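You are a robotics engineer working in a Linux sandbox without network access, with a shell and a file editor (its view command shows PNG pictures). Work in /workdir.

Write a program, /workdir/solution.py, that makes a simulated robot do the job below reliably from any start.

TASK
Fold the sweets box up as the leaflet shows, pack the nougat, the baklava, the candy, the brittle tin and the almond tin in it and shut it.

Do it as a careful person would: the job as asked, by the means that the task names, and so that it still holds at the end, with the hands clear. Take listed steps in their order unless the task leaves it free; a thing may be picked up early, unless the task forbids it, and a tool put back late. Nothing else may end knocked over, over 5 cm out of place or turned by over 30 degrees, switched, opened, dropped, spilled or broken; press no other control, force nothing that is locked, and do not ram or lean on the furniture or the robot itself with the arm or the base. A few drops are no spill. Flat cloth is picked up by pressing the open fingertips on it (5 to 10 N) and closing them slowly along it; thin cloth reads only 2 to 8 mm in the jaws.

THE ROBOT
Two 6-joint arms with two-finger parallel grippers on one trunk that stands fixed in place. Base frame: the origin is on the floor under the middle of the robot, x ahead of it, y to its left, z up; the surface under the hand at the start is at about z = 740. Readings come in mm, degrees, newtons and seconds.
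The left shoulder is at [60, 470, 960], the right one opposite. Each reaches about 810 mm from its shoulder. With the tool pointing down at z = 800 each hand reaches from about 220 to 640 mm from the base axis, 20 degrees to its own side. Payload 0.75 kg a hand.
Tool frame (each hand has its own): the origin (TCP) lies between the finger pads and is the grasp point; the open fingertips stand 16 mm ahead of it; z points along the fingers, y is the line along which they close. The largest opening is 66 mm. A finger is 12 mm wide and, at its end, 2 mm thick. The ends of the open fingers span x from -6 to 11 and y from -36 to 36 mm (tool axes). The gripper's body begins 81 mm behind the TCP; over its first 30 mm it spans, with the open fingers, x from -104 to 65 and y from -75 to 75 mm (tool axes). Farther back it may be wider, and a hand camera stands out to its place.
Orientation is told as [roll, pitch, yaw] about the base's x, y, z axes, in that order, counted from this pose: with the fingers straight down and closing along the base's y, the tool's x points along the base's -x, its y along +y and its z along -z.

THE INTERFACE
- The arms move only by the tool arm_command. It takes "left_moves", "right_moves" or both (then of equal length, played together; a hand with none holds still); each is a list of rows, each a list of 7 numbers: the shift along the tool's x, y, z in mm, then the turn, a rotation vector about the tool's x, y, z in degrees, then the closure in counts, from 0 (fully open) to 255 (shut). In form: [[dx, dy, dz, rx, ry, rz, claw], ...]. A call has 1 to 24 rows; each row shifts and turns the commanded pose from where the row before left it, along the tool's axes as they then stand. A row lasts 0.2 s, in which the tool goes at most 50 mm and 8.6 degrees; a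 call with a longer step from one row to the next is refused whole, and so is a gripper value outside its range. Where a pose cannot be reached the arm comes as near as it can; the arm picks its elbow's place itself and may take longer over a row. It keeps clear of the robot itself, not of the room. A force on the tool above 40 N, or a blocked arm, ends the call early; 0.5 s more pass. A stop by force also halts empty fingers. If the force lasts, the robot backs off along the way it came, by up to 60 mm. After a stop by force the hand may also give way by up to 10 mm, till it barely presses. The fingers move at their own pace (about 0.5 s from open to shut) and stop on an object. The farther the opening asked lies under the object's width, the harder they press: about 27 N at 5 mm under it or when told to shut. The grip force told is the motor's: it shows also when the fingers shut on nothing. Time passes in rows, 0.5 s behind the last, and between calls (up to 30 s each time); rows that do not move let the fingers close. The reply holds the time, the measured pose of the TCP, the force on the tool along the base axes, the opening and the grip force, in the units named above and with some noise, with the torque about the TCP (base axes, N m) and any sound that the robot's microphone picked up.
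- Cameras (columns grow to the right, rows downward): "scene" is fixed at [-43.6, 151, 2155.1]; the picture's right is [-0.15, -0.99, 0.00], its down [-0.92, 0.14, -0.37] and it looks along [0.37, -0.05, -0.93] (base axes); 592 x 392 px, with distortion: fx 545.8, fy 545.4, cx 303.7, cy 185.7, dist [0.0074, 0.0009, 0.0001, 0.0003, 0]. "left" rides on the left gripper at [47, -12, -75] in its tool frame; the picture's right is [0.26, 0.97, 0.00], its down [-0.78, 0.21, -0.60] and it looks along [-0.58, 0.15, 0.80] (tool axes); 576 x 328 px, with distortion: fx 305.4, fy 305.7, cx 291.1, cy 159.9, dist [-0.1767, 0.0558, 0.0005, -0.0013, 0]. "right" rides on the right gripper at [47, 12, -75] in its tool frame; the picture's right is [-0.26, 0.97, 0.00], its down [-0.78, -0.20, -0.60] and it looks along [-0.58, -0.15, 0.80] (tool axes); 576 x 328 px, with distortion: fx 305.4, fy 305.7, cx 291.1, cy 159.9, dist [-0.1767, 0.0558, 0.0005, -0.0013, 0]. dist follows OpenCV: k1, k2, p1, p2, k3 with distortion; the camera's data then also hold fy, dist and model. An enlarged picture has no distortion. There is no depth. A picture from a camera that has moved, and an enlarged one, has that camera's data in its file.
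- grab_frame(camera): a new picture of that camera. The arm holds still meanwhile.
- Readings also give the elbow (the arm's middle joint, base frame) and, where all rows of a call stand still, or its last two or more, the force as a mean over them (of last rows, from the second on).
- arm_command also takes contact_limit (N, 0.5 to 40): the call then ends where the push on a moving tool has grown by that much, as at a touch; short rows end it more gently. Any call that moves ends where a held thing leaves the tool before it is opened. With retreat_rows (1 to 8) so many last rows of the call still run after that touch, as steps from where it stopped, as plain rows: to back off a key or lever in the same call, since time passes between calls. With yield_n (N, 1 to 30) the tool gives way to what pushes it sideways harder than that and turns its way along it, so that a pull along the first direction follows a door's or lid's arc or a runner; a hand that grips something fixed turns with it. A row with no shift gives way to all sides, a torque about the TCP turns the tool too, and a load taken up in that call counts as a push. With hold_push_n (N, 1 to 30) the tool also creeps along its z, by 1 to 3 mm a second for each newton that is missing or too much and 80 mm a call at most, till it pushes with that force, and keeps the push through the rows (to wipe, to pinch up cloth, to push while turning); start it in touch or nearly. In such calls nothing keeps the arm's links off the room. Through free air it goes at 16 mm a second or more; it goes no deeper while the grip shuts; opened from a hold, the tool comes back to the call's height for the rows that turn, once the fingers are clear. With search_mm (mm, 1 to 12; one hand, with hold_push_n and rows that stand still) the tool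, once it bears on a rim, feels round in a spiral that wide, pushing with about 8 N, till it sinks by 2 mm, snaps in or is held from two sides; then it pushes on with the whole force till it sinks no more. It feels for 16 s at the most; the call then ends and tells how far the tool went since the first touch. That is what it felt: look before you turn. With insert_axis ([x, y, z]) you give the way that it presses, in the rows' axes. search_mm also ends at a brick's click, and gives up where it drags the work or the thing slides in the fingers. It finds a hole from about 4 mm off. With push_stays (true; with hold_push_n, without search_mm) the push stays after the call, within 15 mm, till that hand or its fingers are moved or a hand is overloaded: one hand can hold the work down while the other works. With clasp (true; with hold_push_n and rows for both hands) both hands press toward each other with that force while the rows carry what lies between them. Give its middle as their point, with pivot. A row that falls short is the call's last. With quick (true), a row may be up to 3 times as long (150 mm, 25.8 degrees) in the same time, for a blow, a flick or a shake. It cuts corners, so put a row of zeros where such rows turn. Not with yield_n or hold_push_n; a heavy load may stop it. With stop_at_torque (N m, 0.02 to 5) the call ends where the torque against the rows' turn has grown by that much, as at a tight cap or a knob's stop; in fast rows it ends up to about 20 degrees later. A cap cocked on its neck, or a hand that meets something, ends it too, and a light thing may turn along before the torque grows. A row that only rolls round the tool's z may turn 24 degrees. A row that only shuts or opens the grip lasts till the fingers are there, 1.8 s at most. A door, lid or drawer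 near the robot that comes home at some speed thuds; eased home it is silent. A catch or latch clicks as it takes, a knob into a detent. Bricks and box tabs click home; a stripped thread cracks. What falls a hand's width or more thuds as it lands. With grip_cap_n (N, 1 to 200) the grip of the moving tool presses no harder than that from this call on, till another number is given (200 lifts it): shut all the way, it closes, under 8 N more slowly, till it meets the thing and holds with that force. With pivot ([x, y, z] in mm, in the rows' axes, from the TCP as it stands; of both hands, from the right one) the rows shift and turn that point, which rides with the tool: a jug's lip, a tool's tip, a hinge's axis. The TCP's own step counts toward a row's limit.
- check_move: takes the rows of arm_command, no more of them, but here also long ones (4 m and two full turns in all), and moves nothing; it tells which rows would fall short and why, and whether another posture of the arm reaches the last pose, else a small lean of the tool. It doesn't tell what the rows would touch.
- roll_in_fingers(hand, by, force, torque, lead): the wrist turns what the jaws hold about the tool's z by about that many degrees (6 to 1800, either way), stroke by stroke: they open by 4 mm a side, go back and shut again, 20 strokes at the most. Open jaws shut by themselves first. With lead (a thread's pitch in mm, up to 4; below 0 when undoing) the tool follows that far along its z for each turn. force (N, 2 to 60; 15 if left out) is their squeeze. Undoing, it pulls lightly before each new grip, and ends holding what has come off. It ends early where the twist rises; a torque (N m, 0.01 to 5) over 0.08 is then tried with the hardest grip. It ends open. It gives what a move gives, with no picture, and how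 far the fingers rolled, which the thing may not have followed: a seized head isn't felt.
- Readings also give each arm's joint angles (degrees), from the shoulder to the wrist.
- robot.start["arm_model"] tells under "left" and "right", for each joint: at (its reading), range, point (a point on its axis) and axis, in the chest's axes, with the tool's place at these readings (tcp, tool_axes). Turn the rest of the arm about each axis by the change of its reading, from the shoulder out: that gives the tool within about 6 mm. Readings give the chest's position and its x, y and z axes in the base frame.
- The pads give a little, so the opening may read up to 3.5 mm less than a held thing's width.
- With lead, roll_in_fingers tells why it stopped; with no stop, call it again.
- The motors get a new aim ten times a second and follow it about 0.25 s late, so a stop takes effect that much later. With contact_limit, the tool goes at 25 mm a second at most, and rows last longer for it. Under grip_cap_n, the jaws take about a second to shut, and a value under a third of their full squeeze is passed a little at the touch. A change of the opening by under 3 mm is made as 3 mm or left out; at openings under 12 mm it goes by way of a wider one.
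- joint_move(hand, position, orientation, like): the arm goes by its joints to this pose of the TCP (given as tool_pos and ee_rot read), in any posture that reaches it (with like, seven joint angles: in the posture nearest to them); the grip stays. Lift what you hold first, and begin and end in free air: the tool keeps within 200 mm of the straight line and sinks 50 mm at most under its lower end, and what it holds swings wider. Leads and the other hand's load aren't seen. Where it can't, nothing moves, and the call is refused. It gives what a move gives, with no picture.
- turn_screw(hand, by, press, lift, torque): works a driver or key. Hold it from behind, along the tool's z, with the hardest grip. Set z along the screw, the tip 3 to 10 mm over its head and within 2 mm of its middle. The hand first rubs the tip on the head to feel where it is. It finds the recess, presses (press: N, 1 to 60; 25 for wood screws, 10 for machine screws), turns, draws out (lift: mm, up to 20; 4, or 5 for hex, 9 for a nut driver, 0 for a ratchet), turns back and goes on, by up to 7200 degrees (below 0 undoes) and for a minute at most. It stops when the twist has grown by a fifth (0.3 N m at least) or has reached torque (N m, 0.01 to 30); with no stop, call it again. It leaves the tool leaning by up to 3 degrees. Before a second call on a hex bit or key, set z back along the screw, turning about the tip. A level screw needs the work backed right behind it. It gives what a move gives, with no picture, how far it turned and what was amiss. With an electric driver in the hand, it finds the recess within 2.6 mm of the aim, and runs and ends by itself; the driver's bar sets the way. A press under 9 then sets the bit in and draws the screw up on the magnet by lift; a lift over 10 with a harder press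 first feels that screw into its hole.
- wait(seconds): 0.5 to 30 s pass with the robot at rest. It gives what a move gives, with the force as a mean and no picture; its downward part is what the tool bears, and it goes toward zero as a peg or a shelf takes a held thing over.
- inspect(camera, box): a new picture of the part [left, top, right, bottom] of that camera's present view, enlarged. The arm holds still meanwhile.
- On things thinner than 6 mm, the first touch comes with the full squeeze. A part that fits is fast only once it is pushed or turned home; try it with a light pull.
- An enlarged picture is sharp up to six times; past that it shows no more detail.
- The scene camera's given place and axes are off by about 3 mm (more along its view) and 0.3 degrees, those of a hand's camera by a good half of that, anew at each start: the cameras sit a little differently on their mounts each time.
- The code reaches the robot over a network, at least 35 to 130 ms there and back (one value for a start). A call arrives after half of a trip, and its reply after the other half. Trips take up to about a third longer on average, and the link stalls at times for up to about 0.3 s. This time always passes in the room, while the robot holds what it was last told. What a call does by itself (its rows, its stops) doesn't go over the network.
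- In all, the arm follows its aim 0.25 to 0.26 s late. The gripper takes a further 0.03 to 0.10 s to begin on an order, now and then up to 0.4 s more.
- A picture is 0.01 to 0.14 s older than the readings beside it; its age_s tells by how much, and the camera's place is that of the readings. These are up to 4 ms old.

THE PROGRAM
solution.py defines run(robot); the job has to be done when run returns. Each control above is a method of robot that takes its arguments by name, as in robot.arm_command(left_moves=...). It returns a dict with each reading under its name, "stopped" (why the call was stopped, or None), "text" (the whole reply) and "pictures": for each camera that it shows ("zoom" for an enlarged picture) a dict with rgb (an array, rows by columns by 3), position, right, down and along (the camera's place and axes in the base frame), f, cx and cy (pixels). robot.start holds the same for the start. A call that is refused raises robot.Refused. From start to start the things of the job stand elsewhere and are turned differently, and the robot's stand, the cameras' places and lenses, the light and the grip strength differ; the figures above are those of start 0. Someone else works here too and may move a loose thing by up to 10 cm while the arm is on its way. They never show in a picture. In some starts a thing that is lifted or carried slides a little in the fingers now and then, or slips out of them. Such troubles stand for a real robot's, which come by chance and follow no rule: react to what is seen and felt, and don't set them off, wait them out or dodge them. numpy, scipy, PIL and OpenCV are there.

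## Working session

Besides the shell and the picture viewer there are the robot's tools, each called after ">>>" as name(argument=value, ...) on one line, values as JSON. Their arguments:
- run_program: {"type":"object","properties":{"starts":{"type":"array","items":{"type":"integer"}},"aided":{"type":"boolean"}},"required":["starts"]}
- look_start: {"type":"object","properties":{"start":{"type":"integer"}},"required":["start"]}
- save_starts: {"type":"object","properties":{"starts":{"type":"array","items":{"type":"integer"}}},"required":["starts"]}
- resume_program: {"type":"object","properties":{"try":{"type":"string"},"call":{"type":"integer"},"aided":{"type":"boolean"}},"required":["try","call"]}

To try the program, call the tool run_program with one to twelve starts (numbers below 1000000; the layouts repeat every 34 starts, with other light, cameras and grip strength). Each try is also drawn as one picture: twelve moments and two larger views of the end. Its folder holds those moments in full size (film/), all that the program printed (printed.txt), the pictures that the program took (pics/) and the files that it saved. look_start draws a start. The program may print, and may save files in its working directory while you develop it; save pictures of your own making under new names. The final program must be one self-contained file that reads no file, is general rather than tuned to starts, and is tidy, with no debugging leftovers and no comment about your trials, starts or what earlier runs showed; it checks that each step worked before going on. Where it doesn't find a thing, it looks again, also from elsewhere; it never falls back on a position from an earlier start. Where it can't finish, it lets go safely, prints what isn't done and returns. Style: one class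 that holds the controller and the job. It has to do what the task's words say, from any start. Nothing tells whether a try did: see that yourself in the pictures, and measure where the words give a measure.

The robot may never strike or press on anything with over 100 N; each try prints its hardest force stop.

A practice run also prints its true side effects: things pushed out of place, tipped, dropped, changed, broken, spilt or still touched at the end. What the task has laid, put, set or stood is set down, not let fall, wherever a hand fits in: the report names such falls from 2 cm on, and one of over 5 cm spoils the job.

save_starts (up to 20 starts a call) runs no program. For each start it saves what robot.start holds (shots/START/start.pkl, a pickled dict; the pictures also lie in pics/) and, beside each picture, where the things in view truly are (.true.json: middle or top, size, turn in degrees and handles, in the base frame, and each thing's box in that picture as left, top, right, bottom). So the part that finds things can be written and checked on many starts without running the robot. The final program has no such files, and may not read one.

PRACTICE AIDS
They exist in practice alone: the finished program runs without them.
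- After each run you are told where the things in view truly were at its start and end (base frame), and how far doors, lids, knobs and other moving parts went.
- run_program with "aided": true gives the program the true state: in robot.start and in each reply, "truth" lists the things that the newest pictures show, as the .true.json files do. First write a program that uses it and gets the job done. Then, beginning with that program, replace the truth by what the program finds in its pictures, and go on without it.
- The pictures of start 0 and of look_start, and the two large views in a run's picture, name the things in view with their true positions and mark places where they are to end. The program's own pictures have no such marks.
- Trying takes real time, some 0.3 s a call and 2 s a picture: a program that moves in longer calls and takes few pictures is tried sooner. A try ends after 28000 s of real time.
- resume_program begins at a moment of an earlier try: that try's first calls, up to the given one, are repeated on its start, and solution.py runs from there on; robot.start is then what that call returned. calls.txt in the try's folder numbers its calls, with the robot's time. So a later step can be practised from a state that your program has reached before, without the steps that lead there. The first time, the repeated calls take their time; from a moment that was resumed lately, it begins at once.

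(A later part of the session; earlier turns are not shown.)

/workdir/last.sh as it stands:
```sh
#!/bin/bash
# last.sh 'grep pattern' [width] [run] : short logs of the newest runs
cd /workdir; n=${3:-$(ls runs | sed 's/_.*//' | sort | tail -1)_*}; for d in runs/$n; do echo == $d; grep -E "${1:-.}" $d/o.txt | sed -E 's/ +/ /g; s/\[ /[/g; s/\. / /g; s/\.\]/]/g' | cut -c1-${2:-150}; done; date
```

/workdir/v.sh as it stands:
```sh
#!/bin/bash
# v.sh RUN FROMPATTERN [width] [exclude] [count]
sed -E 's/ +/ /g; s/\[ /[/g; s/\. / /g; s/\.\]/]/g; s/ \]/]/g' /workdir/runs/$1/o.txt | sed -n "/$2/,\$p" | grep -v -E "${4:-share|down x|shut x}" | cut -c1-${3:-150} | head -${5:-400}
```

>>> run_program(starts=[14,18,15,19,1,2,3,4,5,6], aided=true)

```text
start 14: the program ran to its end; ended at 1966 s after 1103 calls; force stops 0; side effects: none; picture: runs/056_start14/film.png
truly, at the start (base frame, mm): sweets box middle [405.0, 50.0, 741.0], turned 173.0 degrees; nougat middle [522.0, 362.0, 750.0], turned 110.0 degrees; sweets box inside top [405.0, 48.0, 743.0], turned 173.0 degrees; baklava middle [693.0, 388.0, 750.0], turned -102.0 degrees; candy middle [303.0, 342.0, 750.0], turned 28.0 degrees; brittle tin middle [460.0, -336.0, 750.0], turned -134.0 degrees; almond tin middle [566.0, -322.0, 750.0], turned -179.0 degrees; sweets box right back ear middle [283.0, -45.0, 741.0], turned to 0.0 degrees (shut 90.0, open 0.0); sweets box right lid wing middle [280.0, -153.0, 741.0], turned to 0.0 degrees (shut 90.0, open 0.0); sweets box right front ear middle [310.0, 172.0, 741.0], turned to -0.0 degrees (shut 90.0, open 0.0); sweets box back wall middle [391.0, -59.0, 741.0], turned to -0.0 degrees (shut 90.0, open 0.0); sweets box lid middle [379.0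, -162.0, 741.0], turned to 0.0 degrees (shut 90.0, open 0.0); sweets box front wall middle [418.0, 158.0, 741.0], turned to -0.0 degrees (shut 90.0, open 0.0); sweets box wall top middle [422.0, 186.0, 741.0], turned to -0.0 degrees (shut 90.0, open 0.0); sweets box right side middle [296.0, 63.0, 741.0], turned to 0.0 degrees (shut 90.0, open 0.0); sweets box inner wall middle [425.0, 214.0, 741.0], turned to 0.0 degrees (shut 90.0, open 0.0)
truly, at the end (base frame, mm): sweets box middle [396.0, 14.0, 741.0], turned -178.0 degrees; nougat middle [443.0, 35.0, 753.0], turned 91.0 degrees; sweets box inside top [396.0, 13.0, 743.0], turned -178.0 degrees; baklava middle [395.0, 36.0, 753.0], turned -89.0 degrees; candy middle [348.0, 36.0, 753.0], turned 92.0 degrees; brittle tin middle [429.0, -22.0, 753.0], turned -64.0 degrees; almond tin middle [366.0, -24.0, 753.0], turned -85.0 degrees; sweets box wall top middle [394.0, 95.0, 792.0], turned to 79.9 degrees (shut 90.0, open 0.0); sweets box front wall middle [394.0, 99.0, 767.0], turned to 89.5 degrees (shut 90.0, open 0.0); sweets box inner wall middle [394.0, 92.0, 768.0], turned to 99.2 degrees (shut 90.0, open 0.0); sweets box lid middle [396.0, 7.0, 790.0], turned to 93.8 degrees (shut 90.0, open 0.0); sweets box left side middle [480.0, 17.0, 767.0], turned to 89.6 degrees (shut 90.0, open 0.0); sweets box left lid wing middle [475.0, 12.0, 770.0], turned to 91.1 degrees (shut 90.0, open 0.0); sweets box back wall middle [399.0, -71.0, 767.0], turned to 87.6 degrees (shut 90.0, open 0.0); sweets box left back ear middle [455.0, -65.0, 767.0], turned to 89.4 degrees (shut 90.0, open 0.0); sweets box right lid wing middle [316.0, 8.0, 770.0], turned to 89.0 degrees (shut 90.0, open 0.0)
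truly, parts that move: sweets box right back ear turns from 90 (shut) to 0 (open) degrees: 0 at the start, -14.8 to 143.6 on the way, 89.4 at the end; sweets box right lid wing turns from 90 (shut) to 0 (open) degrees: 0 at the start, 0 to 151.9 on the way, 89 at the end; sweets box right front ear turns from 90 (shut) to 0 (open) degrees: -0 at the start, -14.9 to 138.7 on the way, 89.6 at the end; sweets box back wall turns from 90 (shut) to 0 (open) degrees: -0 at the start, -0.6 to 90.5 on the way, 87.6 at the end; sweets box lid turns from 90 (shut) to 0 (open) degrees: 0 at the start, -0.7 to 93.8 on the way, 93.8 at the end; sweets box front wall turns from 90 (shut) to 0 (open) degrees: -0 at the start, -0.3 to 91.1 on the way, 89.5 at the end; sweets box wall top turns from 90 (shut) to 0 (open) degrees: -0 at the start, -0.3 to 82 on the way, 79.9 at the end; sweets box right side turns from 90 (shut) to 0 (open) degrees: 0 at the start, 0 to 141.7 on the way, 89.6 at the end

start 18: the program ran to its end; ended at 545 s after 303 calls; force stops 1, the hardest at 40 N; side effects: gift box is still touched; gift box inner is still touched; picture: runs/056_start18/film.png
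truly, at the start (base frame, mm): sweets box middle [324.0, 38.0, 741.0], turned 141.0 degrees; nougat middle [288.0, 317.0, 750.0], turned 46.0 degrees; sweets box inside top [323.0, 36.0, 743.0], turned 141.0 degrees; baklava middle [639.0, 360.0, 750.0], turned 114.0 degrees; candy middle [442.0, 332.0, 750.0], turned 8.0 degrees; brittle tin middle [257.0, -348.0, 750.0], turned 90.0 degrees; almond tin middle [534.0, -456.0, 750.0], turned 179.0 degrees; sweets box left back ear middle [341.0, -115.0, 741.0], turned to 0.0 degrees (shut 90.0, open 0.0); sweets box left lid wing middle [265.0, -193.0, 741.0], turned to 0.0 degrees (shut 90.0, open 0.0); sweets box back wall middle [255.0, -48.0, 741.0], turned to -0.0 degrees (shut 90.0, open 0.0); sweets box left side middle [409.0, -31.0, 741.0], turned to -0.0 degrees (shut 90.0, open 0.0); sweets box lid middle [190.0, -129.0, 741.0], turned to -0.0 degrees (shut 90.0, open 0.0); sweets box right front ear middle [307.0, 192.0, 741.0], turned to -0.0 degrees (shut 90.0, open 0.0); sweets box inner wall middle [427.0, 167.0, 741.0], turned to -0.0 degrees (shut 90.0, open 0.0); sweets box right back ear middle [171.0, 21.0, 741.0], turned to 0.0 degrees (shut 90.0, open 0.0); sweets box wall top middle [410.0, 145.0, 741.0], turned to -0.0 degrees (shut 90.0, open 0.0)
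truly, at the end (base frame, mm): sweets box middle [239.0, 142.0, 810.0], turned -156.0 degrees; nougat middle [347.0, 400.0, 750.0], turned -91.0 degrees; sweets box inside top [240.0, 140.0, 811.0], turned -156.0 degrees; baklava middle [639.0, 360.0, 750.0], turned 114.0 degrees; candy middle [448.0, 375.0, 750.0], turned -87.0 degrees; brittle tin middle [257.0, -348.0, 750.0], turned 90.0 degrees; almond tin middle [534.0, -456.0, 750.0], turned 179.0 degrees; sweets box front wall middle [199.0, 242.0, 825.0], turned to -0.2 degrees (shut 90.0, open 0.0); sweets box left front ear middle [295.0, 285.0, 797.0], turned to 0.2 degrees (shut 90.0, open 0.0); sweets box right lid wing middle [234.0, -96.0, 818.0], turned to 0.2 degrees (shut 90.0, open 0.0); sweets box wall top middle [189.0, 268.0, 829.0], turned to -0.4 degrees (shut 90.0, open 0.0); sweets box right front ear middle [130.0, 207.0, 878.0], turned to -8.5 degrees (shut 90.0, open 0.0); sweets box left side middle [334.0, 184.0, 781.0], turned to 17.3 degrees (shut 90.0, open 0.0); sweets box inner wall middle [179.0, 294.0, 833.0], turned to -0.2 degrees (shut 90.0, open 0.0); sweets box lid flap middle [356.0, -146.0, 777.0], turned to 0.1 degrees (shut 90.0, open 0.0); sweets box right side middle [173.0, 108.0, 862.0], turned to 84.7 degrees (shut 90.0, open 0.0)
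truly, parts that move: sweets box left back ear turns from 90 (shut) to 0 (open) degrees: 0 at the start, 0 to 0.7 on the way, 0.2 at the end; sweets box left lid wing turns from 90 (shut) to 0 (open) degrees: 0 at the start, 0 to 0.2 on the way, 0.2 at the end; sweets box back wall turns from 90 (shut) to 0 (open) degrees: -0 at the start, -1.6 to 1.7 on the way, 1.6 at the end; sweets box left side turns from 90 (shut) to 0 (open) degrees: -0 at the start, -0 to 42.8 on the way, 17.3 at the end; sweets box lid turns from 90 (shut) to 0 (open) degrees: -0 at the start, -0 to 2.1 on the way, 1.8 at the end; sweets box right front ear turns from 90 (shut) to 0 (open) degrees: -0 at the start, -21.4 to 0.1 on the way, -8.5 at the end; sweets box inner wall turns from 90 (shut) to 0 (open) degrees: -0 at the start, -0.3 to 0.1 on the way, -0.2 at the end; sweets box right back ear turns from 90 (shut) to 0 (open) degrees: 0 at the start, -21.4 to 0.1 on the way, -8.5 at the end

start 15: the program ran to its end; ended at 2051 s after 1061 calls; force stops 0; side effects: none; picture: runs/056_start15/film.png
truly, at the start (base frame, mm): sweets box middle [330.0, 66.0, 741.0], turned -176.0 degrees; nougat middle [249.0, 535.0, 750.0], turned 32.0 degrees; sweets box inside top [330.0, 64.0, 743.0], turned -176.0 degrees; baklava middle [474.0, 350.0, 750.0], turned 75.0 degrees; candy middle [452.0, 498.0, 750.0], turned 109.0 degrees; brittle tin middle [483.0, -276.0, 750.0], turned -161.0 degrees; almond tin middle [250.0, -345.0, 750.0], turned 168.0 degrees; sweets box back wall middle [338.0, -43.0, 741.0], turned to -0.0 degrees (shut 90.0, open 0.0); sweets box right back ear middle [229.0, -51.0, 741.0], turned to 0.0 degrees (shut 90.0, open 0.0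); sweets box right side middle [221.0, 58.0, 741.0], turned to 0.0 degrees (shut 90.0, open 0.0); sweets box lid middle [346.0, -147.0, 741.0], turned to 0.0 degrees (shut 90.0, open 0.0); sweets box right lid wing middle [248.0, -158.0, 741.0], turned to 0.0 degrees (shut 90.0, open 0.0); sweets box left back ear middle [447.0, -34.0, 741.0], turned to 0.0 degrees (shut 90.0, open 0.0); sweets box left side middle [439.0, 74.0, 741.0], turned to 0.0 degrees (shut 90.0, open 0.0); sweets box front wall middle [322.0, 175.0, 741.0], turned to -0.0 degrees (shut 90.0, open 0.0); sweets box wall top middle [319.0, 203.0, 741.0], turned to -0.0 degrees (shut 90.0, open 0.0)
truly, at the end (base frame, mm): sweets box middle [389.0, 14.0, 741.0], turned -178.0 degrees; nougat middle [434.0, 35.0, 753.0], turned -89.0 degrees; sweets box inside top [389.0, 12.0, 743.0], turned -178.0 degrees; baklava middle [387.0, 36.0, 753.0], turned 91.0 degrees; candy middle [339.0, 35.0, 753.0], turned 92.0 degrees; brittle tin middle [420.0, -30.0, 753.0], turned -99.0 degrees; almond tin middle [358.0, -30.0, 753.0], turned 61.0 degrees; sweets box wall top middle [386.0, 95.0, 792.0], turned to 74.5 degrees (shut 90.0, open 0.0); sweets box front wall middle [386.0, 98.0, 767.0], turned to 89.7 degrees (shut 90.0, open 0.0); sweets box inner wall middle [387.0, 91.0, 769.0], turned to 104.3 degrees (shut 90.0, open 0.0); sweets box right front ear middle [332.0, 93.0, 767.0], turned to 89.6 degrees (shut 90.0, open 0.0); sweets box lid middle [389.0, 6.0, 793.0], turned to 91.8 degrees (shut 90.0, open 0.0); sweets box left lid wing middle [468.0, 12.0, 773.0], turned to 92.1 degrees (shut 90.0, open 0.0); sweets box left side middle [473.0, 16.0, 767.0], turned to 89.5 degrees (shut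 90.0, open 0.0); sweets box back wall middle [391.0, -72.0, 767.0], turned to 87.4 degrees (shut 90.0, open 0.0); sweets box left back ear middle [447.0, -66.0, 767.0], turned to 89.4 degrees (shut 90.0, open 0.0)
truly, parts that move: sweets box back wall turns from 90 (shut) to 0 (open) degrees: -0 at the start, -0.5 to 90.5 on the way, 87.4 at the end; sweets box right back ear turns from 90 (shut) to 0 (open) degrees: 0 at the start, -23.2 to 140 on the way, 89.4 at the end; sweets box right side turns from 90 (shut) to 0 (open) degrees: 0 at the start, 0 to 144.5 on the way, 89.5 at the end; sweets box lid turns from 90 (shut) to 0 (open) degrees: 0 at the start, -0.1 to 92.3 on the way, 91.8 at the end; sweets box right lid wing turns from 90 (shut) to 0 (open) degrees: 0 at the start, 0 to 155.7 on the way, 89.4 at the end; sweets box left back ear turns from 90 (shut) to 0 (open) degrees: 0 at the start, -20.8 to 142.7 on the way, 89.4 at the end; sweets box left side turns from 90 (shut) to 0 (open) degrees: 0 at the start, 0 to 143.7 on the way, 89.5 at the end; sweets box front wall turns from 90 (shut) to 0 (open) degrees: -0 at the start, -0.2 to 91 on the way, 89.7 at the end

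start 19: the program ran to its end; ended at 1734 s after 1027 calls; force stops 0; side effects: none; picture: runs/056_start19/film.png
truly, at the start (base frame, mm): sweets box middle [368.0, -128.0, 741.0], turned -158.0 degrees; nougat middle [285.0, 368.0, 750.0], turned -51.0 degrees; sweets box inside top [369.0, -130.0, 743.0], turned -158.0 degrees; baklava middle [395.0, 248.0, 750.0], turned -15.0 degrees; candy middle [433.0, 388.0, 750.0], turned 71.0 degrees; brittle tin middle [322.0, -467.0, 750.0], turned -80.0 degrees; almond tin middle [353.0, -561.0, 750.0], turned -129.0 degrees; sweets box inner wall middle [305.0, 25.0, 741.0], turned to 0.0 degrees (shut 90.0, open 0.0); sweets box wall top middle [316.0, -1.0, 741.0], turned to -0.0 degrees (shut 90.0, open 0.0); sweets box left front ear middle [427.0, 15.0, 741.0], turned to -0.0 degrees (shut 90.0, open 0.0); sweets box front wall middle [327.0, -27.0, 741.0], turned to -0.0 degrees (shut 90.0, open 0.0); sweets box right back ear middle [309.0, -270.0, 741.0], turned to 0.0 degrees (shut 90.0, open 0.0); sweets box back wall middle [410.0, -229.0, 741.0], turned to -0.0 degrees (shut 90.0, open 0.0); sweets box right side middle [267.0, -170.0, 741.0], turned to 0.0 degrees (shut 90.0, open 0.0); sweets box right lid wing middle [360.0, -366.0, 741.0], turned to 0.0 degrees (shut 90.0, open 0.0); sweets box right front ear middle [226.0, -68.0, 741.0], turned to -0.0 degrees (shut 90.0, open 0.0)
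truly, at the end (base frame, mm): sweets box middle [395.0, 6.0, 741.0], turned -176.0 degrees; nougat middle [440.0, 34.0, 753.0], turned 93.0 degrees; sweets box inside top [395.0, 4.0, 743.0], turned -176.0 degrees; baklava middle [394.0, 30.0, 753.0], turned -87.0 degrees; candy middle [346.0, 26.0, 753.0], turned 94.0 degrees; brittle tin middle [426.0, -34.0, 753.0], turned 10.0 degrees; almond tin middle [362.0, -36.0, 753.0], turned -62.0 degrees; sweets box wall top middle [390.0, 87.0, 793.0], turned to 73.1 degrees (shut 90.0, open 0.0); sweets box front wall middle [390.0, 90.0, 767.0], turned to 89.7 degrees (shut 90.0, open 0.0); sweets box inner wall middle [391.0, 83.0, 769.0], turned to 105.8 degrees (shut 90.0, open 0.0); sweets box right front ear middle [336.0, 84.0, 767.0], turned to 89.6 degrees (shut 90.0, open 0.0); sweets box lid middle [396.0, 1.0, 788.0], turned to 92.4 degrees (shut 90.0, open 0.0); sweets box left side middle [479.0, 11.0, 767.0], turned to 89.5 degrees (shut 90.0, open 0.0); sweets box back wall middle [401.0, -78.0, 767.0], turned to 90.0 degrees (shut 90.0, open 0.0); sweets box left back ear middle [456.0, -71.0, 767.0], turned to 89.6 degrees (shut 90.0, open 0.0); sweets box right back ear middle [344.0, -78.0, 767.0], turned to 89.6 degrees (shut 90.0, open 0.0)
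truly, parts that move: sweets box inner wall turns from 90 (shut) to 0 (open) degrees: 0 at the start, 0 to 124.2 on the way, 105.8 at the end; sweets box wall top turns from 90 (shut) to 0 (open) degrees: -0 at the start, -0.2 to 87 on the way, 73.1 at the end; sweets box left front ear turns from 90 (shut) to 0 (open) degrees: -0 at the start, -13.3 to 140 on the way, 89.6 at the end; sweets box front wall turns from 90 (shut) to 0 (open) degrees: -0 at the start, -0.3 to 90.9 on the way, 89.7 at the end; sweets box right back ear turns from 90 (shut) to 0 (open) degrees: 0 at the start, -12.5 to 140.4 on the way, 89.6 at the end; sweets box back wall turns from 90 (shut) to 0 (open) degrees: -0 at the start, -1.4 to 90.4 on the way, 90 at the end; sweets box right side turns from 90 (shut) to 0 (open) degrees: 0 at the start, 0 to 140.6 on the way, 89.5 at the end; sweets box right lid wing turns from 90 (shut) to 0 (open) degrees: 0 at the start, 0 to 156.6 on the way, 88.3 at the end

start 1: the program ran to its end; ended at 1680 s after 959 calls; force stops 0; side effects: none; picture: runs/056_start1/film.png
truly, at the start (base frame, mm): sweets box middle [428.0, -40.0, 741.0], turned -3.0 degrees; nougat middle [507.0, 357.0, 750.0], turned 92.0 degrees; sweets box inside top [428.0, -38.0, 743.0], turned -3.0 degrees; baklava middle [657.0, 304.0, 750.0], turned 46.0 degrees; candy middle [648.0, 418.0, 750.0], turned -111.0 degrees; brittle tin middle [354.0, -309.0, 750.0], turned -163.0 degrees; almond tin middle [518.0, -294.0, 750.0], turned -60.0 degrees; sweets box left front ear middle [313.0, -144.0, 741.0], turned to -0.0 degrees (shut 90.0, open 0.0); sweets box front wall middle [422.0, -149.0, 741.0], turned to -0.0 degrees (shut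 90.0, open 0.0); sweets box wall top middle [420.0, -178.0, 741.0], turned to -0.0 degrees (shut 90.0, open 0.0); sweets box left side middle [319.0, -34.0, 741.0], turned to 0.0 degrees (shut 90.0, open 0.0); sweets box inner wall middle [419.0, -206.0, 741.0], turned to 0.0 degrees (shut 90.0, open 0.0); sweets box left lid wing middle [341.0, 182.0, 741.0], turned to 0.0 degrees (shut 90.0, open 0.0); sweets box left back ear middle [325.0, 74.0, 741.0], turned to 0.0 degrees (shut 90.0, open 0.0); sweets box lid middle [440.0, 173.0, 741.0], turned to 0.0 degrees (shut 90.0, open 0.0); sweets box right front ear middle [531.0, -156.0, 741.0], turned to -0.0 degrees (shut 90.0, open 0.0)
truly, at the end (base frame, mm): sweets box middle [393.0, -7.0, 741.0], turned 1.0 degrees; nougat middle [346.0, 18.0, 753.0], turned 89.0 degrees; sweets box inside top [393.0, -6.0, 743.0], turned 1.0 degrees; baklava middle [576.0, 346.0, 750.0], turned 2.0 degrees; candy middle [648.0, 418.0, 750.0], turned -111.0 degrees; brittle tin middle [352.0, -372.0, 750.0], turned -175.0 degrees; almond tin middle [455.0, -372.0, 750.0], turned -66.0 degrees; sweets box lid flap middle [391.0, 206.0, 908.0], turned to 80.3 degrees (shut 90.0, open 0.0); sweets box left lid wing middle [312.0, 154.0, 848.0], turned to 89.4 degrees (shut 90.0, open 0.0); sweets box lid middle [391.0, 167.0, 833.0], turned to 9.7 degrees (shut 90.0, open 0.0); sweets box right lid wing middle [471.0, 156.0, 848.0], turned to 90.7 degrees (shut 90.0, open 0.0); sweets box wall top middle [394.0, -89.0, 792.0], turned to 84.7 degrees (shut 90.0, open 0.0); sweets box front wall middle [394.0, -92.0, 767.0], turned to 89.4 degrees (shut 90.0, open 0.0); sweets box inner wall middle [394.0, -85.0, 767.0], turned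 to 94.4 degrees (shut 90.0, open 0.0); sweets box left side middle [309.0, -8.0, 767.0], turned to 88.9 degrees (shut 90.0, open 0.0); sweets box left back ear middle [336.0, 75.0, 767.0], turned to 85.2 degrees (shut 90.0, open 0.0)
truly, parts that move: sweets box left front ear turns from 90 (shut) to 0 (open) degrees: -0 at the start, -20.8 to 140.3 on the way, 89.6 at the end; sweets box front wall turns from 90 (shut) to 0 (open) degrees: -0 at the start, -1.3 to 90.9 on the way, 89.4 at the end; sweets box wall top turns from 90 (shut) to 0 (open) degrees: -0 at the start, -1.8 to 86.2 on the way, 84.7 at the end; sweets box left side turns from 90 (shut) to 0 (open) degrees: 0 at the start, 0 to 143.6 on the way, 88.9 at the end; sweets box inner wall turns from 90 (shut) to 0 (open) degrees: 0 at the start, -0.1 to 122.4 on the way, 94.4 at the end; sweets box left lid wing turns from 90 (shut) to 0 (open) degrees: 0 at the start, 0 to 152 on the way, 89.4 at the end; sweets box left back ear turns from 90 (shut) to 0 (open) degrees: 0 at the start, -20.7 to 144.1 on the way, 85.2 at the end; sweets box lid turns from 90 (shut) to 0 (open) degrees: 0 at the start, -0.7 to 25.7 on the way, 9.7 at the end

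start 2: the program ran to its end; ended at 197 s after 119 calls; force stops 0; side effects: none; picture: runs/056_start2/film.png
truly, at the start (base frame, mm): sweets box middle [303.0, -140.0, 741.0], turned 3.0 degrees; nougat middle [383.0, 300.0, 750.0], turned -71.0 degrees; sweets box inside top [302.0, -139.0, 743.0], turned 3.0 degrees; baklava middle [519.0, 355.0, 750.0], turned -150.0 degrees; candy middle [454.0, 217.0, 750.0], turned -14.0 degrees; brittle tin middle [315.0, -461.0, 750.0], turned -64.0 degrees; almond tin middle [511.0, -445.0, 750.0], turned -58.0 degrees; sweets box right side middle [412.0, -134.0, 741.0], turned to 0.0 degrees (shut 90.0, open 0.0); sweets box right front ear middle [418.0, -244.0, 741.0], turned to -0.0 degrees (shut 90.0, open 0.0); sweets box front wall middle [309.0, -250.0, 741.0], turned to -0.0 degrees (shut 90.0, open 0.0); sweets box wall top middle [311.0, -278.0, 741.0], turned to -0.0 degrees (shut 90.0, open 0.0); sweets box right lid wing middle [388.0, 82.0, 741.0], turned to 0.0 degrees (shut 90.0, open 0.0); sweets box lid middle [290.0, 72.0, 741.0], turned to 0.0 degrees (shut 90.0, open 0.0); sweets box inner wall middle [312.0, -306.0, 741.0], turned to -0.0 degrees (shut 90.0, open 0.0); sweets box right back ear middle [405.0, -25.0, 741.0], turned to 0.0 degrees (shut 90.0, open 0.0); sweets box lid flap middle [284.0, 172.0, 741.0], turned to 0.0 degrees (shut 90.0, open 0.0)
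truly, at the end (base frame, mm): sweets box middle [303.0, -140.0, 741.0], turned 3.0 degrees; nougat middle [383.0, 300.0, 750.0], turned -71.0 degrees; sweets box inside top [302.0, -139.0, 743.0], turned 3.0 degrees; baklava middle [519.0, 355.0, 750.0], turned -150.0 degrees; candy middle [454.0, 217.0, 750.0], turned -14.0 degrees; brittle tin middle [315.0, -461.0, 750.0], turned -64.0 degrees; almond tin middle [511.0, -445.0, 750.0], turned -58.0 degrees; sweets box lid flap middle [284.0, 172.0, 741.0], turned to 0.0 degrees (shut 90.0, open 0.0); sweets box front wall middle [309.0, -250.0, 741.0], turned to -0.0 degrees (shut 90.0, open 0.0); sweets box wall top middle [311.0, -278.0, 741.0], turned to -0.0 degrees (shut 90.0, open 0.0); sweets box lid middle [290.0, 72.0, 741.0], turned to 0.0 degrees (shut 90.0, open 0.0); sweets box right lid wing middle [388.0, 82.0, 741.0], turned to 0.0 degrees (shut 90.0, open 0.0); sweets box inner wall middle [312.0, -306.0, 741.0], turned to -0.0 degrees (shut 90.0, open 0.0); sweets box right front ear middle [418.0, -244.0, 741.0], turned to -0.0 degrees (shut 90.0, open 0.0); sweets box left front ear middle [200.0, -257.0, 741.0], turned to -0.0 degrees (shut 90.0, open 0.0); sweets box left lid wing middle [191.0, 70.0, 741.0], turned to 0.0 degrees (shut 90.0, open 0.0)
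truly, parts that move: sweets box right side turns from 90 (shut) to 0 (open) degrees: 0 at the start, 0 to 0 on the way, 0 at the end; sweets box right front ear turns from 90 (shut) to 0 (open) degrees: -0 at the start, -0 to -0 on the way, -0 at the end; sweets box front wall turns from 90 (shut) to 0 (open) degrees: -0 at the start, -0 to -0 on the way, -0 at the end; sweets box wall top turns from 90 (shut) to 0 (open) degrees: -0 at the start, -0 to -0 on the way, -0 at the end; sweets box right lid wing turns from 90 (shut) to 0 (open) degrees: 0 at the start, 0 to 0 on the way, 0 at the end; sweets box lid turns from 90 (shut) to 0 (open) degrees: 0 at the start, 0 to 0 on the way, 0 at the end; sweets box inner wall turns from 90 (shut) to 0 (open) degrees: -0 at the start, -0 to -0 on the way, -0 at the end; sweets box right back ear turns from 90 (shut) to 0 (open) degrees: 0 at the start, 0 to 0 on the way, 0 at the end

start 3: the program ran to its end; ended at 917 s after 569 calls; force stops 3, the hardest at 40 N; side effects: none; picture: runs/056_start3/film.png
truly, at the start (base frame, mm): sweets box middle [423.0, -103.0, 741.0], turned 21.0 degrees; nougat middle [331.0, 434.0, 750.0], turned 170.0 degrees; sweets box inside top [422.0, -101.0, 743.0], turned 21.0 degrees; baklava middle [628.0, 374.0, 750.0], turned 176.0 degrees; candy middle [586.0, 287.0, 750.0], turned -53.0 degrees; brittle tin middle [580.0, -418.0, 750.0], turned 142.0 degrees; almond tin middle [492.0, -411.0, 750.0], turned 4.0 degrees; sweets box left front ear middle [360.0, -244.0, 741.0], turned to -0.0 degrees (shut 90.0, open 0.0); sweets box left side middle [321.0, -142.0, 741.0], turned to 0.0 degrees (shut 90.0, open 0.0); sweets box front wall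 middle [462.0, -205.0, 741.0], turned to -0.0 degrees (shut 90.0, open 0.0); sweets box wall top middle [472.0, -231.0, 741.0], turned to -0.0 degrees (shut 90.0, open 0.0); sweets box inner wall middle [482.0, -258.0, 741.0], turned to -0.0 degrees (shut 90.0, open 0.0); sweets box lid middle [347.0, 96.0, 741.0], turned to -0.0 degrees (shut 90.0, open 0.0); sweets box lid flap middle [311.0, 189.0, 741.0], turned to 0.0 degrees (shut 90.0, open 0.0); sweets box left back ear middle [282.0, -40.0, 741.0], turned to 0.0 degrees (shut 90.0, open 0.0); sweets box right lid wing middle [438.0, 135.0, 741.0], turned to 0.0 degrees (shut 90.0, open 0.0)
truly, at the end (base frame, mm): sweets box middle [394.0, -75.0, 741.0], turned -3.0 degrees; nougat middle [331.0, 434.0, 750.0], turned 170.0 degrees; sweets box inside top [394.0, -73.0, 743.0], turned -3.0 degrees; baklava middle [628.0, 374.0, 750.0], turned 176.0 degrees; candy middle [586.0, 287.0, 750.0], turned -53.0 degrees; brittle tin middle [580.0, -418.0, 750.0], turned 142.0 degrees; almond tin middle [492.0, -411.0, 750.0], turned 4.0 degrees; sweets box inner wall middle [389.0, -167.0, 797.0], turned to 73.8 degrees (shut 90.0, open 0.0); sweets box wall top middle [388.0, -190.0, 785.0], turned to 31.5 degrees (shut 90.0, open 0.0); sweets box left front ear middle [333.0, -156.0, 769.0], turned to 83.8 degrees (shut 90.0, open 0.0); sweets box front wall middle [389.0, -174.0, 761.0], turned to 52.2 degrees (shut 90.0, open 0.0); sweets box left lid wing middle [305.0, 146.0, 742.0], turned to 0.3 degrees (shut 90.0, open 0.0); sweets box left back ear middle [309.0, 38.0, 766.0], turned to -7.7 degrees (shut 90.0, open 0.0); sweets box lid middle [403.0, 139.0, 742.0], turned to -0.0 degrees (shut 90.0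, open 0.0); sweets box right front ear middle [448.0, -162.0, 769.0], turned to 82.6 degrees (shut 90.0, open 0.0); sweets box lid flap middle [408.0, 238.0, 742.0], turned to 0.2 degrees (shut 90.0, open 0.0)
truly, parts that move: sweets box left front ear turns from 90 (shut) to 0 (open) degrees: -0 at the start, -20.1 to 138.8 on the way, 83.8 at the end; sweets box left side turns from 90 (shut) to 0 (open) degrees: 0 at the start, 0 to 143.4 on the way, 85.4 at the end; sweets box front wall turns from 90 (shut) to 0 (open) degrees: -0 at the start, -0.2 to 90.9 on the way, 52.2 at the end; sweets box wall top turns from 90 (shut) to 0 (open) degrees: -0 at the start, -8.7 to 66 on the way, 31.5 at the end; sweets box inner wall turns from 90 (shut) to 0 (open) degrees: -0 at the start, -0 to 125.6 on the way, 73.8 at the end; sweets box lid turns from 90 (shut) to 0 (open) degrees: -0 at the start, -0.1 to 0.1 on the way, -0 at the end; sweets box lid flap turns from 90 (shut) to 0 (open) degrees: 0 at the start, 0 to 0.3 on the way, 0.2 at the end; sweets box left back ear turns from 90 (shut) to 0 (open) degrees: 0 at the start, -20.1 to 0.3 on the way, -7.7 at the end

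start 4: the program ran to its end; ended at 1791 s after 990 calls; force stops 0; side effects: none; picture: runs/056_start4/film.png
truly, at the start (base frame, mm): sweets box middle [414.0, -98.0, 741.0], turned 27.0 degrees; nougat middle [386.0, 256.0, 750.0], turned -177.0 degrees; sweets box inside top [414.0, -96.0, 743.0], turned 27.0 degrees; baklava middle [591.0, 215.0, 750.0], turned 97.0 degrees; candy middle [352.0, 359.0, 750.0], turned -146.0 degrees; brittle tin middle [602.0, -431.0, 750.0], turned 141.0 degrees; almond tin middle [373.0, -366.0, 750.0], turned 87.0 degrees; sweets box left front ear middle [367.0, -245.0, 741.0], turned to -0.0 degrees (shut 90.0, open 0.0); sweets box left side middle [317.0, -147.0, 741.0], turned to 0.0 degrees (shut 90.0, open 0.0); sweets box front wall middle [464.0, -195.0, 741.0], turned to -0.0 degrees (shut 90.0, open 0.0); sweets box wall top middle [477.0, -220.0, 741.0], turned to -0.0 degrees (shut 90.0, open 0.0); sweets box lid middle [317.0, 92.0, 741.0], turned to -0.0 degrees (shut 90.0, open 0.0); sweets box inner wall middle [490.0, -245.0, 741.0], turned to -0.0 degrees (shut 90.0, open 0.0); sweets box right lid wing middle [404.0, 140.0, 741.0], turned to 0.0 degrees (shut 90.0, open 0.0); sweets box back wall middle [365.0, 0.0, 741.0], turned to -0.0 degrees (shut 90.0, open 0.0); sweets box lid flap middle [272.0, 181.0, 741.0], turned to 0.0 degrees (shut 90.0, open 0.0)
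truly, at the end (base frame, mm): sweets box middle [398.0, -9.0, 741.0], turned 1.0 degrees; nougat middle [346.0, 16.0, 753.0], turned 90.0 degrees; sweets box inside top [398.0, -7.0, 743.0], turned 1.0 degrees; baklava middle [395.0, 17.0, 753.0], turned -89.0 degrees; candy middle [444.0, 18.0, 753.0], turned -90.0 degrees; brittle tin middle [365.0, -48.0, 753.0], turned -139.0 degrees; almond tin middle [429.0, -44.0, 753.0], turned 145.0 degrees; sweets box wall top middle [399.0, -90.0, 792.0], turned to 80.1 degrees (shut 90.0, open 0.0); sweets box front wall middle [399.0, -93.0, 767.0], turned to 89.5 degrees (shut 90.0, open 0.0); sweets box lid flap middle [399.0, -81.0, 774.0], turned to 88.0 degrees (shut 90.0, open 0.0); sweets box inner wall middle [399.0, -86.0, 768.0], turned to 98.9 degrees (shut 90.0, open 0.0); sweets box lid middle [397.0, -1.0, 793.0], turned to 91.5 degrees (shut 90.0, open 0.0); sweets box right lid wing middle [478.0, -3.0, 774.0], turned to 87.9 degrees (shut 90.0, open 0.0); sweets box right side middle [482.0, -7.0, 767.0], turned to 89.5 degrees (shut 90.0, open 0.0); sweets box right back ear middle [452.0, 73.0, 767.0], turned to 89.4 degrees (shut 90.0, open 0.0); sweets box back wall middle [396.0, 77.0, 767.0], turned to 87.4 degrees (shut 90.0, open 0.0)
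truly, parts that move: sweets box left front ear turns from 90 (shut) to 0 (open) degrees: -0 at the start, -17 to 141.8 on the way, 89.6 at the end; sweets box left side turns from 90 (shut) to 0 (open) degrees: 0 at the start, 0 to 142.2 on the way, 89.5 at the end; sweets box front wall turns from 90 (shut) to 0 (open) degrees: -0 at the start, -0.2 to 90.8 on the way, 89.5 at the end; sweets box wall top turns from 90 (shut) to 0 (open) degrees: -0 at the start, -0.2 to 80.6 on the way, 80.1 at the end; sweets box lid turns from 90 (shut) to 0 (open) degrees: -0 at the start, -0.4 to 92.2 on the way, 91.5 at the end; sweets box inner wall turns from 90 (shut) to 0 (open) degrees: -0 at the start, -0 to 124.2 on the way, 98.9 at the end; sweets box right lid wing turns from 90 (shut) to 0 (open) degrees: 0 at the start, 0 to 148.4 on the way, 87.9 at the end; sweets box back wall turns from 90 (shut) to 0 (open) degrees: -0 at the start, -0.8 to 90.5 on the way, 87.4 at the end

start 5: the program ran to its end; ended at 1823 s after 1007 calls; force stops 0; side effects: none; picture: runs/056_start5/film.png
truly, at the start (base frame, mm): sweets box middle [478.0, 0.0, 741.0], turned 15.0 degrees; nougat middle [563.0, 474.0, 750.0], turned 143.0 degrees; sweets box inside top [477.0, 2.0, 743.0], turned 15.0 degrees; baklava middle [387.0, 409.0, 750.0], turned 61.0 degrees; candy middle [654.0, 238.0, 750.0], turned 67.0 degrees; brittle tin middle [634.0, -243.0, 750.0], turned 42.0 degrees; almond tin middle [565.0, -384.0, 750.0], turned 97.0 degrees; sweets box left lid wing middle [325.0, 183.0, 741.0], turned to 0.0 degrees (shut 90.0, open 0.0); sweets box left front ear middle [401.0, -135.0, 741.0], turned to -0.0 degrees (shut 90.0, open 0.0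); sweets box left back ear middle [344.0, 76.0, 741.0], turned to 0.0 degrees (shut 90.0, open 0.0); sweets box lid middle [421.0, 206.0, 741.0], turned to 0.0 degrees (shut 90.0, open 0.0); sweets box left side middle [372.0, -29.0, 741.0], turned to 0.0 degrees (shut 90.0, open 0.0); sweets box back wall middle [449.0, 105.0, 741.0], turned to -0.0 degrees (shut 90.0, open 0.0); sweets box lid flap middle [395.0, 302.0, 741.0], turned to 0.0 degrees (shut 90.0, open 0.0); sweets box front wall middle [506.0, -105.0, 741.0], turned to -0.0 degrees (shut 90.0, open 0.0); sweets box wall top middle [514.0, -133.0, 741.0], turned to -0.0 degrees (shut 90.0, open 0.0)
truly, at the end (base frame, mm): sweets box middle [398.0, -12.0, 741.0], turned 2.0 degrees; nougat middle [347.0, 10.0, 753.0], turned 91.0 degrees; sweets box inside top [398.0, -10.0, 743.0], turned 2.0 degrees; baklava middle [396.0, 14.0, 753.0], turned 92.0 degrees; candy middle [441.0, 15.0, 753.0], turned 91.0 degrees; brittle tin middle [366.0, -50.0, 753.0], turned -60.0 degrees; almond tin middle [429.0, -48.0, 753.0], turned 172.0 degrees; sweets box wall top middle [400.0, -92.0, 793.0], turned to 73.2 degrees (shut 90.0, open 0.0); sweets box front wall middle [401.0, -96.0, 767.0], turned to 89.7 degrees (shut 90.0, open 0.0); sweets box inner wall middle [400.0, -89.0, 769.0], turned to 105.7 degrees (shut 90.0, open 0.0); sweets box lid middle [397.0, -6.0, 788.0], turned to 92.5 degrees (shut 90.0, open 0.0); sweets box right lid wing middle [476.0, -6.0, 769.0], turned to 93.6 degrees (shut 90.0, open 0.0); sweets box right side middle [482.0, -9.0, 767.0], turned to 89.5 degrees (shut 90.0, open 0.0); sweets box right back ear middle [451.0, 71.0, 767.0], turned to 89.6 degrees (shut 90.0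, open 0.0); sweets box back wall middle [395.0, 73.0, 767.0], turned to 89.9 degrees (shut 90.0, open 0.0); sweets box left lid wing middle [318.0, -12.0, 769.0], turned to 89.3 degrees (shut 90.0, open 0.0)
truly, parts that move: sweets box left lid wing turns from 90 (shut) to 0 (open) degrees: 0 at the start, 0 to 152.5 on the way, 89.3 at the end; sweets box left front ear turns from 90 (shut) to 0 (open) degrees: -0 at the start, -19.8 to 141.3 on the way, 89.6 at the end; sweets box left back ear turns from 90 (shut) to 0 (open) degrees: 0 at the start, -19.8 to 140.2 on the way, 89.6 at the end; sweets box lid turns from 90 (shut) to 0 (open) degrees: 0 at the start, -0.1 to 92.5 on the way, 92.5 at the end; sweets box left side turns from 90 (shut) to 0 (open) degrees: 0 at the start, 0 to 143.3 on the way, 89.5 at the end; sweets box back wall turns from 90 (shut) to 0 (open) degrees: -0 at the start, -0.9 to 90.4 on the way, 89.9 at the end; sweets box lid flap turns from 90 (shut) to 0 (open) degrees: 0 at the start, 0 to 132.4 on the way, 87.8 at the end; sweets box front wall turns from 90 (shut) to 0 (open) degrees: -0 at the start, -0.3 to 90.7 on the way, 89.7 at the end

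start 6: the program ran to its end; ended at 1568 s after 849 calls; force stops 1, the hardest at 40 N; side effects: none; picture: runs/056_start6/film.png
truly, at the start (base frame, mm): sweets box middle [399.0, -68.0, 741.0], turned 21.0 degrees; nougat middle [361.0, 519.0, 750.0], turned -159.0 degrees; sweets box inside top [398.0, -66.0, 743.0], turned 21.0 degrees; baklava middle [676.0, 336.0, 750.0], turned -5.0 degrees; candy middle [454.0, 353.0, 750.0], turned 44.0 degrees; brittle tin middle [434.0, -457.0, 750.0], turned 131.0 degrees; almond tin middle [477.0, -344.0, 750.0], turned 132.0 degrees; sweets box left side middle [297.0, -107.0, 741.0], turned to 0.0 degrees (shut 90.0, open 0.0); sweets box left front ear middle [337.0, -210.0, 741.0], turned to -0.0 degrees (shut 90.0, open 0.0); sweets box front wall middle [438.0, -170.0, 741.0], turned to -0.0 degrees (shut 90.0, open 0.0); sweets box lid middle [321.0, 131.0, 741.0], turned to -0.0 degrees (shut 90.0, open 0.0); sweets box wall top middle [449.0, -196.0, 741.0], turned to -0.0 degrees (shut 90.0, open 0.0); sweets box lid flap middle [285.0, 223.0, 741.0], turned to 0.0 degrees (shut 90.0, open 0.0); sweets box right lid wing middle [412.0, 170.0, 741.0], turned to 0.0 degrees (shut 90.0, open 0.0); sweets box left back ear middle [258.0, -6.0, 741.0], turned to 0.0 degrees (shut 90.0, open 0.0); sweets box inner wall middle [459.0, -222.0, 741.0], turned to -0.0 degrees (shut 90.0, open 0.0)
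truly, at the end (base frame, mm): sweets box middle [392.0, -8.0, 741.0], turned 4.0 degrees; nougat middle [341.0, 13.0, 753.0], turned -87.0 degrees; sweets box inside top [392.0, -7.0, 743.0], turned 4.0 degrees; baklava middle [676.0, 336.0, 750.0], turned -5.0 degrees; candy middle [454.0, 353.0, 750.0], turned 44.0 degrees; brittle tin middle [434.0, -457.0, 750.0], turned 131.0 degrees; almond tin middle [477.0, -344.0, 750.0], turned 132.0 degrees; sweets box lid flap middle [379.0, 200.0, 912.0], turned to 79.7 degrees (shut 90.0, open 0.0); sweets box left lid wing middle [302.0, 145.0, 850.0], turned to 89.6 degrees (shut 90.0, open 0.0); sweets box lid middle [381.0, 164.0, 835.0], turned to 11.4 degrees (shut 90.0, open 0.0); sweets box right lid wing middle [461.0, 156.0, 850.0], turned to 90.9 degrees (shut 90.0, open 0.0); sweets box wall top middle [398.0, -89.0, 792.0], turned to 76.8 degrees (shut 90.0, open 0.0); sweets box front wall middle [398.0, -92.0, 767.0], turned to 89.6 degrees (shut 90.0, open 0.0); sweets box inner wall middle [397.0, -85.0, 768.0], turned to 102.2 degrees (shut 90.0, open 0.0); sweets box left side middle [308.0, -14.0, 767.0], turned to 88.6 degrees (shut 90.0, open 0.0); sweets box left back ear middle [330.0, 71.0, 767.0], turned to 84.5 degrees (shut 90.0, open 0.0)
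truly, parts that move: sweets box left side turns from 90 (shut) to 0 (open) degrees: 0 at the start, 0 to 141.9 on the way, 88.6 at the end; sweets box left front ear turns from 90 (shut) to 0 (open) degrees: -0 at the start, -15.3 to 138.1 on the way, 89.6 at the end; sweets box front wall turns from 90 (shut) to 0 (open) degrees: -0 at the start, -0.2 to 91.1 on the way, 89.6 at the end; sweets box lid turns from 90 (shut) to 0 (open) degrees: -0 at the start, -1.7 to 28.5 on the way, 11.4 at the end; sweets box wall top turns from 90 (shut) to 0 (open) degrees: -0 at the start, -0.4 to 85.2 on the way, 76.8 at the end; sweets box lid flap turns from 90 (shut) to 0 (open) degrees: 0 at the start, 0 to 135.3 on the way, 79.7 at the end; sweets box right lid wing turns from 90 (shut) to 0 (open) degrees: 0 at the start, 0 to 153.7 on the way, 90.9 at the end; sweets box left back ear turns from 90 (shut) to 0 (open) degrees: 0 at the start, -15.3 to 141.9 on the way, 84.5 at the end
```

```bash
cd /workdir; ./last.sh 'calibrated|Trouble|Stopped|folded, packed|Error|tight' 150 '056_*' | uniq -c | head -90
```

```text
      1 == runs/056_start1
      1 calibrated sllllllsrrrrrrs 0.47 [426 -40.6 -3.5]
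      1 tight route left 0
      1 Trouble: the left hand cannot reach where it has to go
      1 tight route left 0
      1 Trouble: the left hand cannot reach where it has to go
      2 Trouble: there is no place to put the baklava aside
      2 Trouble: the baklava cannot be reached
      1 Trouble: there is no place to put the baklava aside
      1 Trouble: the baklava slipped out
      1 Stopped, because the baklava is not in its place Not done: packing, shutting.
      1 == runs/056_start14
      1 calibrated sllllllsrrrrrrs 0.34 [402.3 48.4 173 ]
      1 Trouble: the brittle tin is not where it was
      1 Trouble: the candy slipped out
      1 Trouble: the candy is nowhere to be seen
      1 The box is folded, packed and shut.
      1 == runs/056_start15
      1 calibrated sllllllsrrrrrrs 0.46 [332.2 64.2 -175.9]
      1 The box is folded, packed and shut.
      1 == runs/056_start18
      1 calibrated sllllllsrrrrrrs 1.15 [325.1 37.8 141.5]
      1 Trouble: the nougat slipped out
      1 Trouble: stopped in row 8 (left hand): the force on the tool passed its limit at 40 N (the readings are from after the stop); the commanded pose is no
      1 Stopped, because the box cannot be made out Not done: the side walls, the front wall, the back wall and the lid, packing, shutting.
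      1 == runs/056_start19
      1 calibrated sllllllsrrrrrrs 0.42 [369.1 -126.7 -157.7]
      1 The box is folded, packed and shut.
      1 == runs/056_start2
      1 calibrated sllllllsrrrrrrs 2.25 [303.9 -142.2 2.9]
      1 calibrated sllllllsrrrrrrs 2.16 [304.3 -142.4 2.9]
      1 calibrated sllllllsrrrrrrs 2.17 [304.1 -142.6 3 ]
      1 Stopped, because the blank cannot be made out Not done: finding the blank, laying it square, the side walls, the front wall, the back wall and the lid
      1 == runs/056_start3
      1 calibrated sllllllsrrrrrrs 0.4 [422 -99.5 21.1]
      3 Trouble: stopped in row 3 (left hand): the force on the tool passed its limit at 40 N (the readings are from after the stop); the commanded pose is no
      1 Stopped, because the front wall did not lock Not done: the front wall, the back wall and the lid, packing, shutting.
      1 == runs/056_start4
      1 calibrated sllllllsrrrrrrs 0.35 [408.2 -100.8 26.6]
      1 The box is folded, packed and shut.
      1 == runs/056_start5
      1 calibrated sllllllsrrrrrrs 0.4 [473.6 -0.8 15.1]
      1 Trouble: the almond tin slipped out
      1 The box is folded, packed and shut.
      1 == runs/056_start6
      1 calibrated sllllllsrrrrrrs 0.27 [398.9 -67.6 21.1]
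      1 Trouble: stopped in row 8 (left hand): the force on the tool passed its limit at 40 N (the readings are from after the stop); the commanded pose is no
      6 Trouble: there is no place to put the baklava aside
      1 Stopped, because the baklava is not in its place Not done: packing, shutting.
      1 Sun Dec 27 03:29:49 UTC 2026
```

```bash
cd /workdir; for d in runs/056_*; do echo $d $(grep 'MARK end' $d/o.txt) $(stat -c %y $d/o.txt | cut -c12-19); done; ./v.sh 056_start18 . 175 'share' 70 | tail -42
```

```text
runs/056_start1 MARK end call 959 t 1680.4 real 1861 02:04:29
runs/056_start14 MARK end call 1103 t 1965.2 real 2235 02:10:18
runs/056_start15 MARK end call 1061 t 2050.5 real 2453 02:14:27
runs/056_start18 MARK end call 303 t 544.6 real 694 01:44:38
runs/056_start19 MARK end call 1027 t 1733.5 real 1933 02:05:43
runs/056_start2 MARK end call 119 t 196.4 real 172 01:36:50
runs/056_start3 MARK end call 569 t 917.2 real 1047 01:50:29
runs/056_start4 MARK end call 990 t 1790.8 real 2104 02:08:07
runs/056_start5 MARK end call 1007 t 1823.1 real 2091 02:08:22
runs/056_start6 MARK end call 849 t 1568.0 real 1683 02:02:05
transfer nougat 18.5 [-0.1 -0.1 -1] [0 0.2 -1]
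98 SWEET nougat [293.1 318.9 48] 1.1 true [291.0, 317.0, 750.0, 47.0, 0]
104 grip 8.6 tip [197.9 -199.9 9.5] e [-2.2 -0.9 1.7] F [0 0.3 -0.8] w 39.5 | 324 38 741 141.0 
109 SWEET nougat 26.0 [349.5 402.6 90] 1.0 true [348.0, 402.0, 774.0, -91.0, 1]
112 set tip [206.8 -297.2 6.7] e [1.9 0.9 -1.1] F [2.4 0.7 3] w 39.5 | 324 38 741 141.0 
123 SEE [324.4 37.6 141.4] err [0.8 0.1 0.1] 
tow (array([0., -85., 3]), array([0., 0., -1])) (array([-46.4, 203.6, 5.2]), array([-0.2, 0.4, -0.9]))
128 dragged tip [17.4 -148.6 3] e [1.7 -4.5 -0] F [-2.5 1.6 5.2] w 40.8 | 397 68 742 170.0 
128 dragged tip [-197.4 51.1 7.2] e [3.3 1.2 2] F [5.5 7.6 14.2] w 39.5 | 397 68 742 170.0 
138 SEE [397.4 68.5 170.4] err [1.2 0.4 0] 
tow (array([0., -85., 3]), array([0., 0., -1])) (array([0., 235., 3]), array([0., 0., -1]))
143 dragged tip [12.7 -92.7 2.9] e [1.9 -1.7 -0.1] F [-6.2 3.1 6.8] w 40.6 | 399 77 742 177.0 
143 dragged tip [-36.8 222 4.3] e [6.1 -2.4 1.3] F [8.1 3.9 13.8] w 39.5 | 399 77 742 177.0 
153 SEE [400.8 77.8 176.7] err [1.6 0.3 0.1] 
MARK step2 call 153 t 224.4 real 229
pinch right side ('left', 0, 0, 1) 16.4
159 down x -2.9 tip [110.5 -1.5 1.6] e [0 -0.1 -0.1] F [-2.3 2.5 20.1] w 58.5 | 399 77 741 177.0 
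160 shut x -1.2 z 2.9 p 21 g 15.7 tip [108.5 -1.3 1.3] e [0.4 -1.3 -0.3] F [9.7 -5 25] w 51.5 | 398 78 741 177.0 
Trouble: stopped in row 8 (left hand): the force on the tool passed its limit at 40 N (the readings are from after the stop); the commanded pose is now the measured one
174 SEE [408.6 74 176] err [1.4 0.1 0.1] side+=10(10)
pinch right side ('left', -25, 0, 1) 14.8
182 down x -4.2 tip [108.9 -25.8 1.8] e [0.4 -0.4 -0.2] F [-1.8 2.6 18.6] w 57.5 | 407 74 741 176.0 side+=9.5
183 shut x -1.4 z 3.2 p 24 g 16.0 tip [108.2 -26.1 1.7] e [1.8 -1.1 -0.2] F [8.9 -3.6 25.9] w 51.2 | 405 74 741 176.0 side+=9.6
184 roll 39.2 tip [103 -25.7 19.1] e [0.5 -0.7 -0.3] F [7 -2.4 22.6] w 45.8 | 406 74 741 176.0 side+=51.4
197 SEE [407.5 74.7 175.6] err [1.5 0.3 0.1] side+=27(27)
plan right side 18 [18 1.5] right [0.2 0.2 -0.9] [18 -8.6] [-0 -41.4 5.6] [-0.2 -0.5 -0.8] 40
223 got 139 off 3.4 gain 1.54 tip [48.5 15.3 25.4] e [3.3 0.3 -1.5] F [8.1 4.9 9] w 21.8 | 406 74 741 176.0 side+=142.0 fear+=-14.9 bear+=-14.9
224 dwelt tip [47.4 15.4 24.7] e [2.2 0.4 -2.2] F [8 3.5 8.3] w 21.8 | 407 75 741 176.0 side+=143.9 fear+=-21.4 bear+=-21.4
237 SEE [407.5 74.8 175.8] err [1.4 0.1 0.1] side+=85(85) fear+=-8(-9) bear+=-11(-9)
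MARK right_side call 237 t 367.1 real 356
pinch left side ('left', -25, -10, 1) 2.8
245 down x -2.5 tip [-110.9 -24.4 2.3] e [-0.1 -0.1 -0.4] F [-1.7 1.9 19.6] w 59.0 | 406 75 741 176.0 side+=85.4 fear+=-8.8
246 shut x -3.0 z 2.7 p 24 g 16.1 tip [-107.2 -24.7 2.5] e [1.3 0.3 0.4] F [-6.3 0 18.1] w 52.3 | 406 75 741 176.0 side-=0.7 side+=85.4 fear+=-8.8
247 roll 39.0 tip [-92.5 -25.7 14.8] e [8.7 -0.7 -5.2] F [-5.9 1.4 15.6] w 36.9 | 399 76 742 176.0 side-=1.9 bear-=0.7 side+=85.2 fear+=-8.7
259 SEE [403.7 72.8 179.1] err [1.3 -0.2 0.1] side-=2(2)
pinch left side ('left', -25, -10, 1) 5.1
266 down x -4.6 tip [-108.9 -25.5 2] e [0.2 -0.1 -0.3] F [-2.4 2.9 21.3] w 58.5 | 402 73 741 179.0 side-=2.1 bear-=0.7 side+=85.1 fear+=-8.7
267 shut x -5.1 z 2.6 p 21 g 15.4 tip [-105.3 -26.7 2.3] e [1 -1.7 0.2] F [-3.9 -0.2 17] w 53.0 | 400 74 742 179.0 side-=2.3 bear-=0.7 side+=85.1 fear+=-8.7
268 roll 39.9 tip [-96.8 -27 19.4] e [2.6 -2 -0.7] F [-3.8 0 20.6] w 45.8 | 396 73 741 -180.0 side-=42.7 front=0.8 side+=85.0 fear+=-8.7
299 SEE [403.7 72.8 179.1] err [163.3 -68.8 -23.3] side-=25(17)
Stopped, because the box cannot be made out Not done: the side walls, the front wall, the back wall and the lid, packing, shutting.
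MARK end call 303 t 544.6 real 694
```

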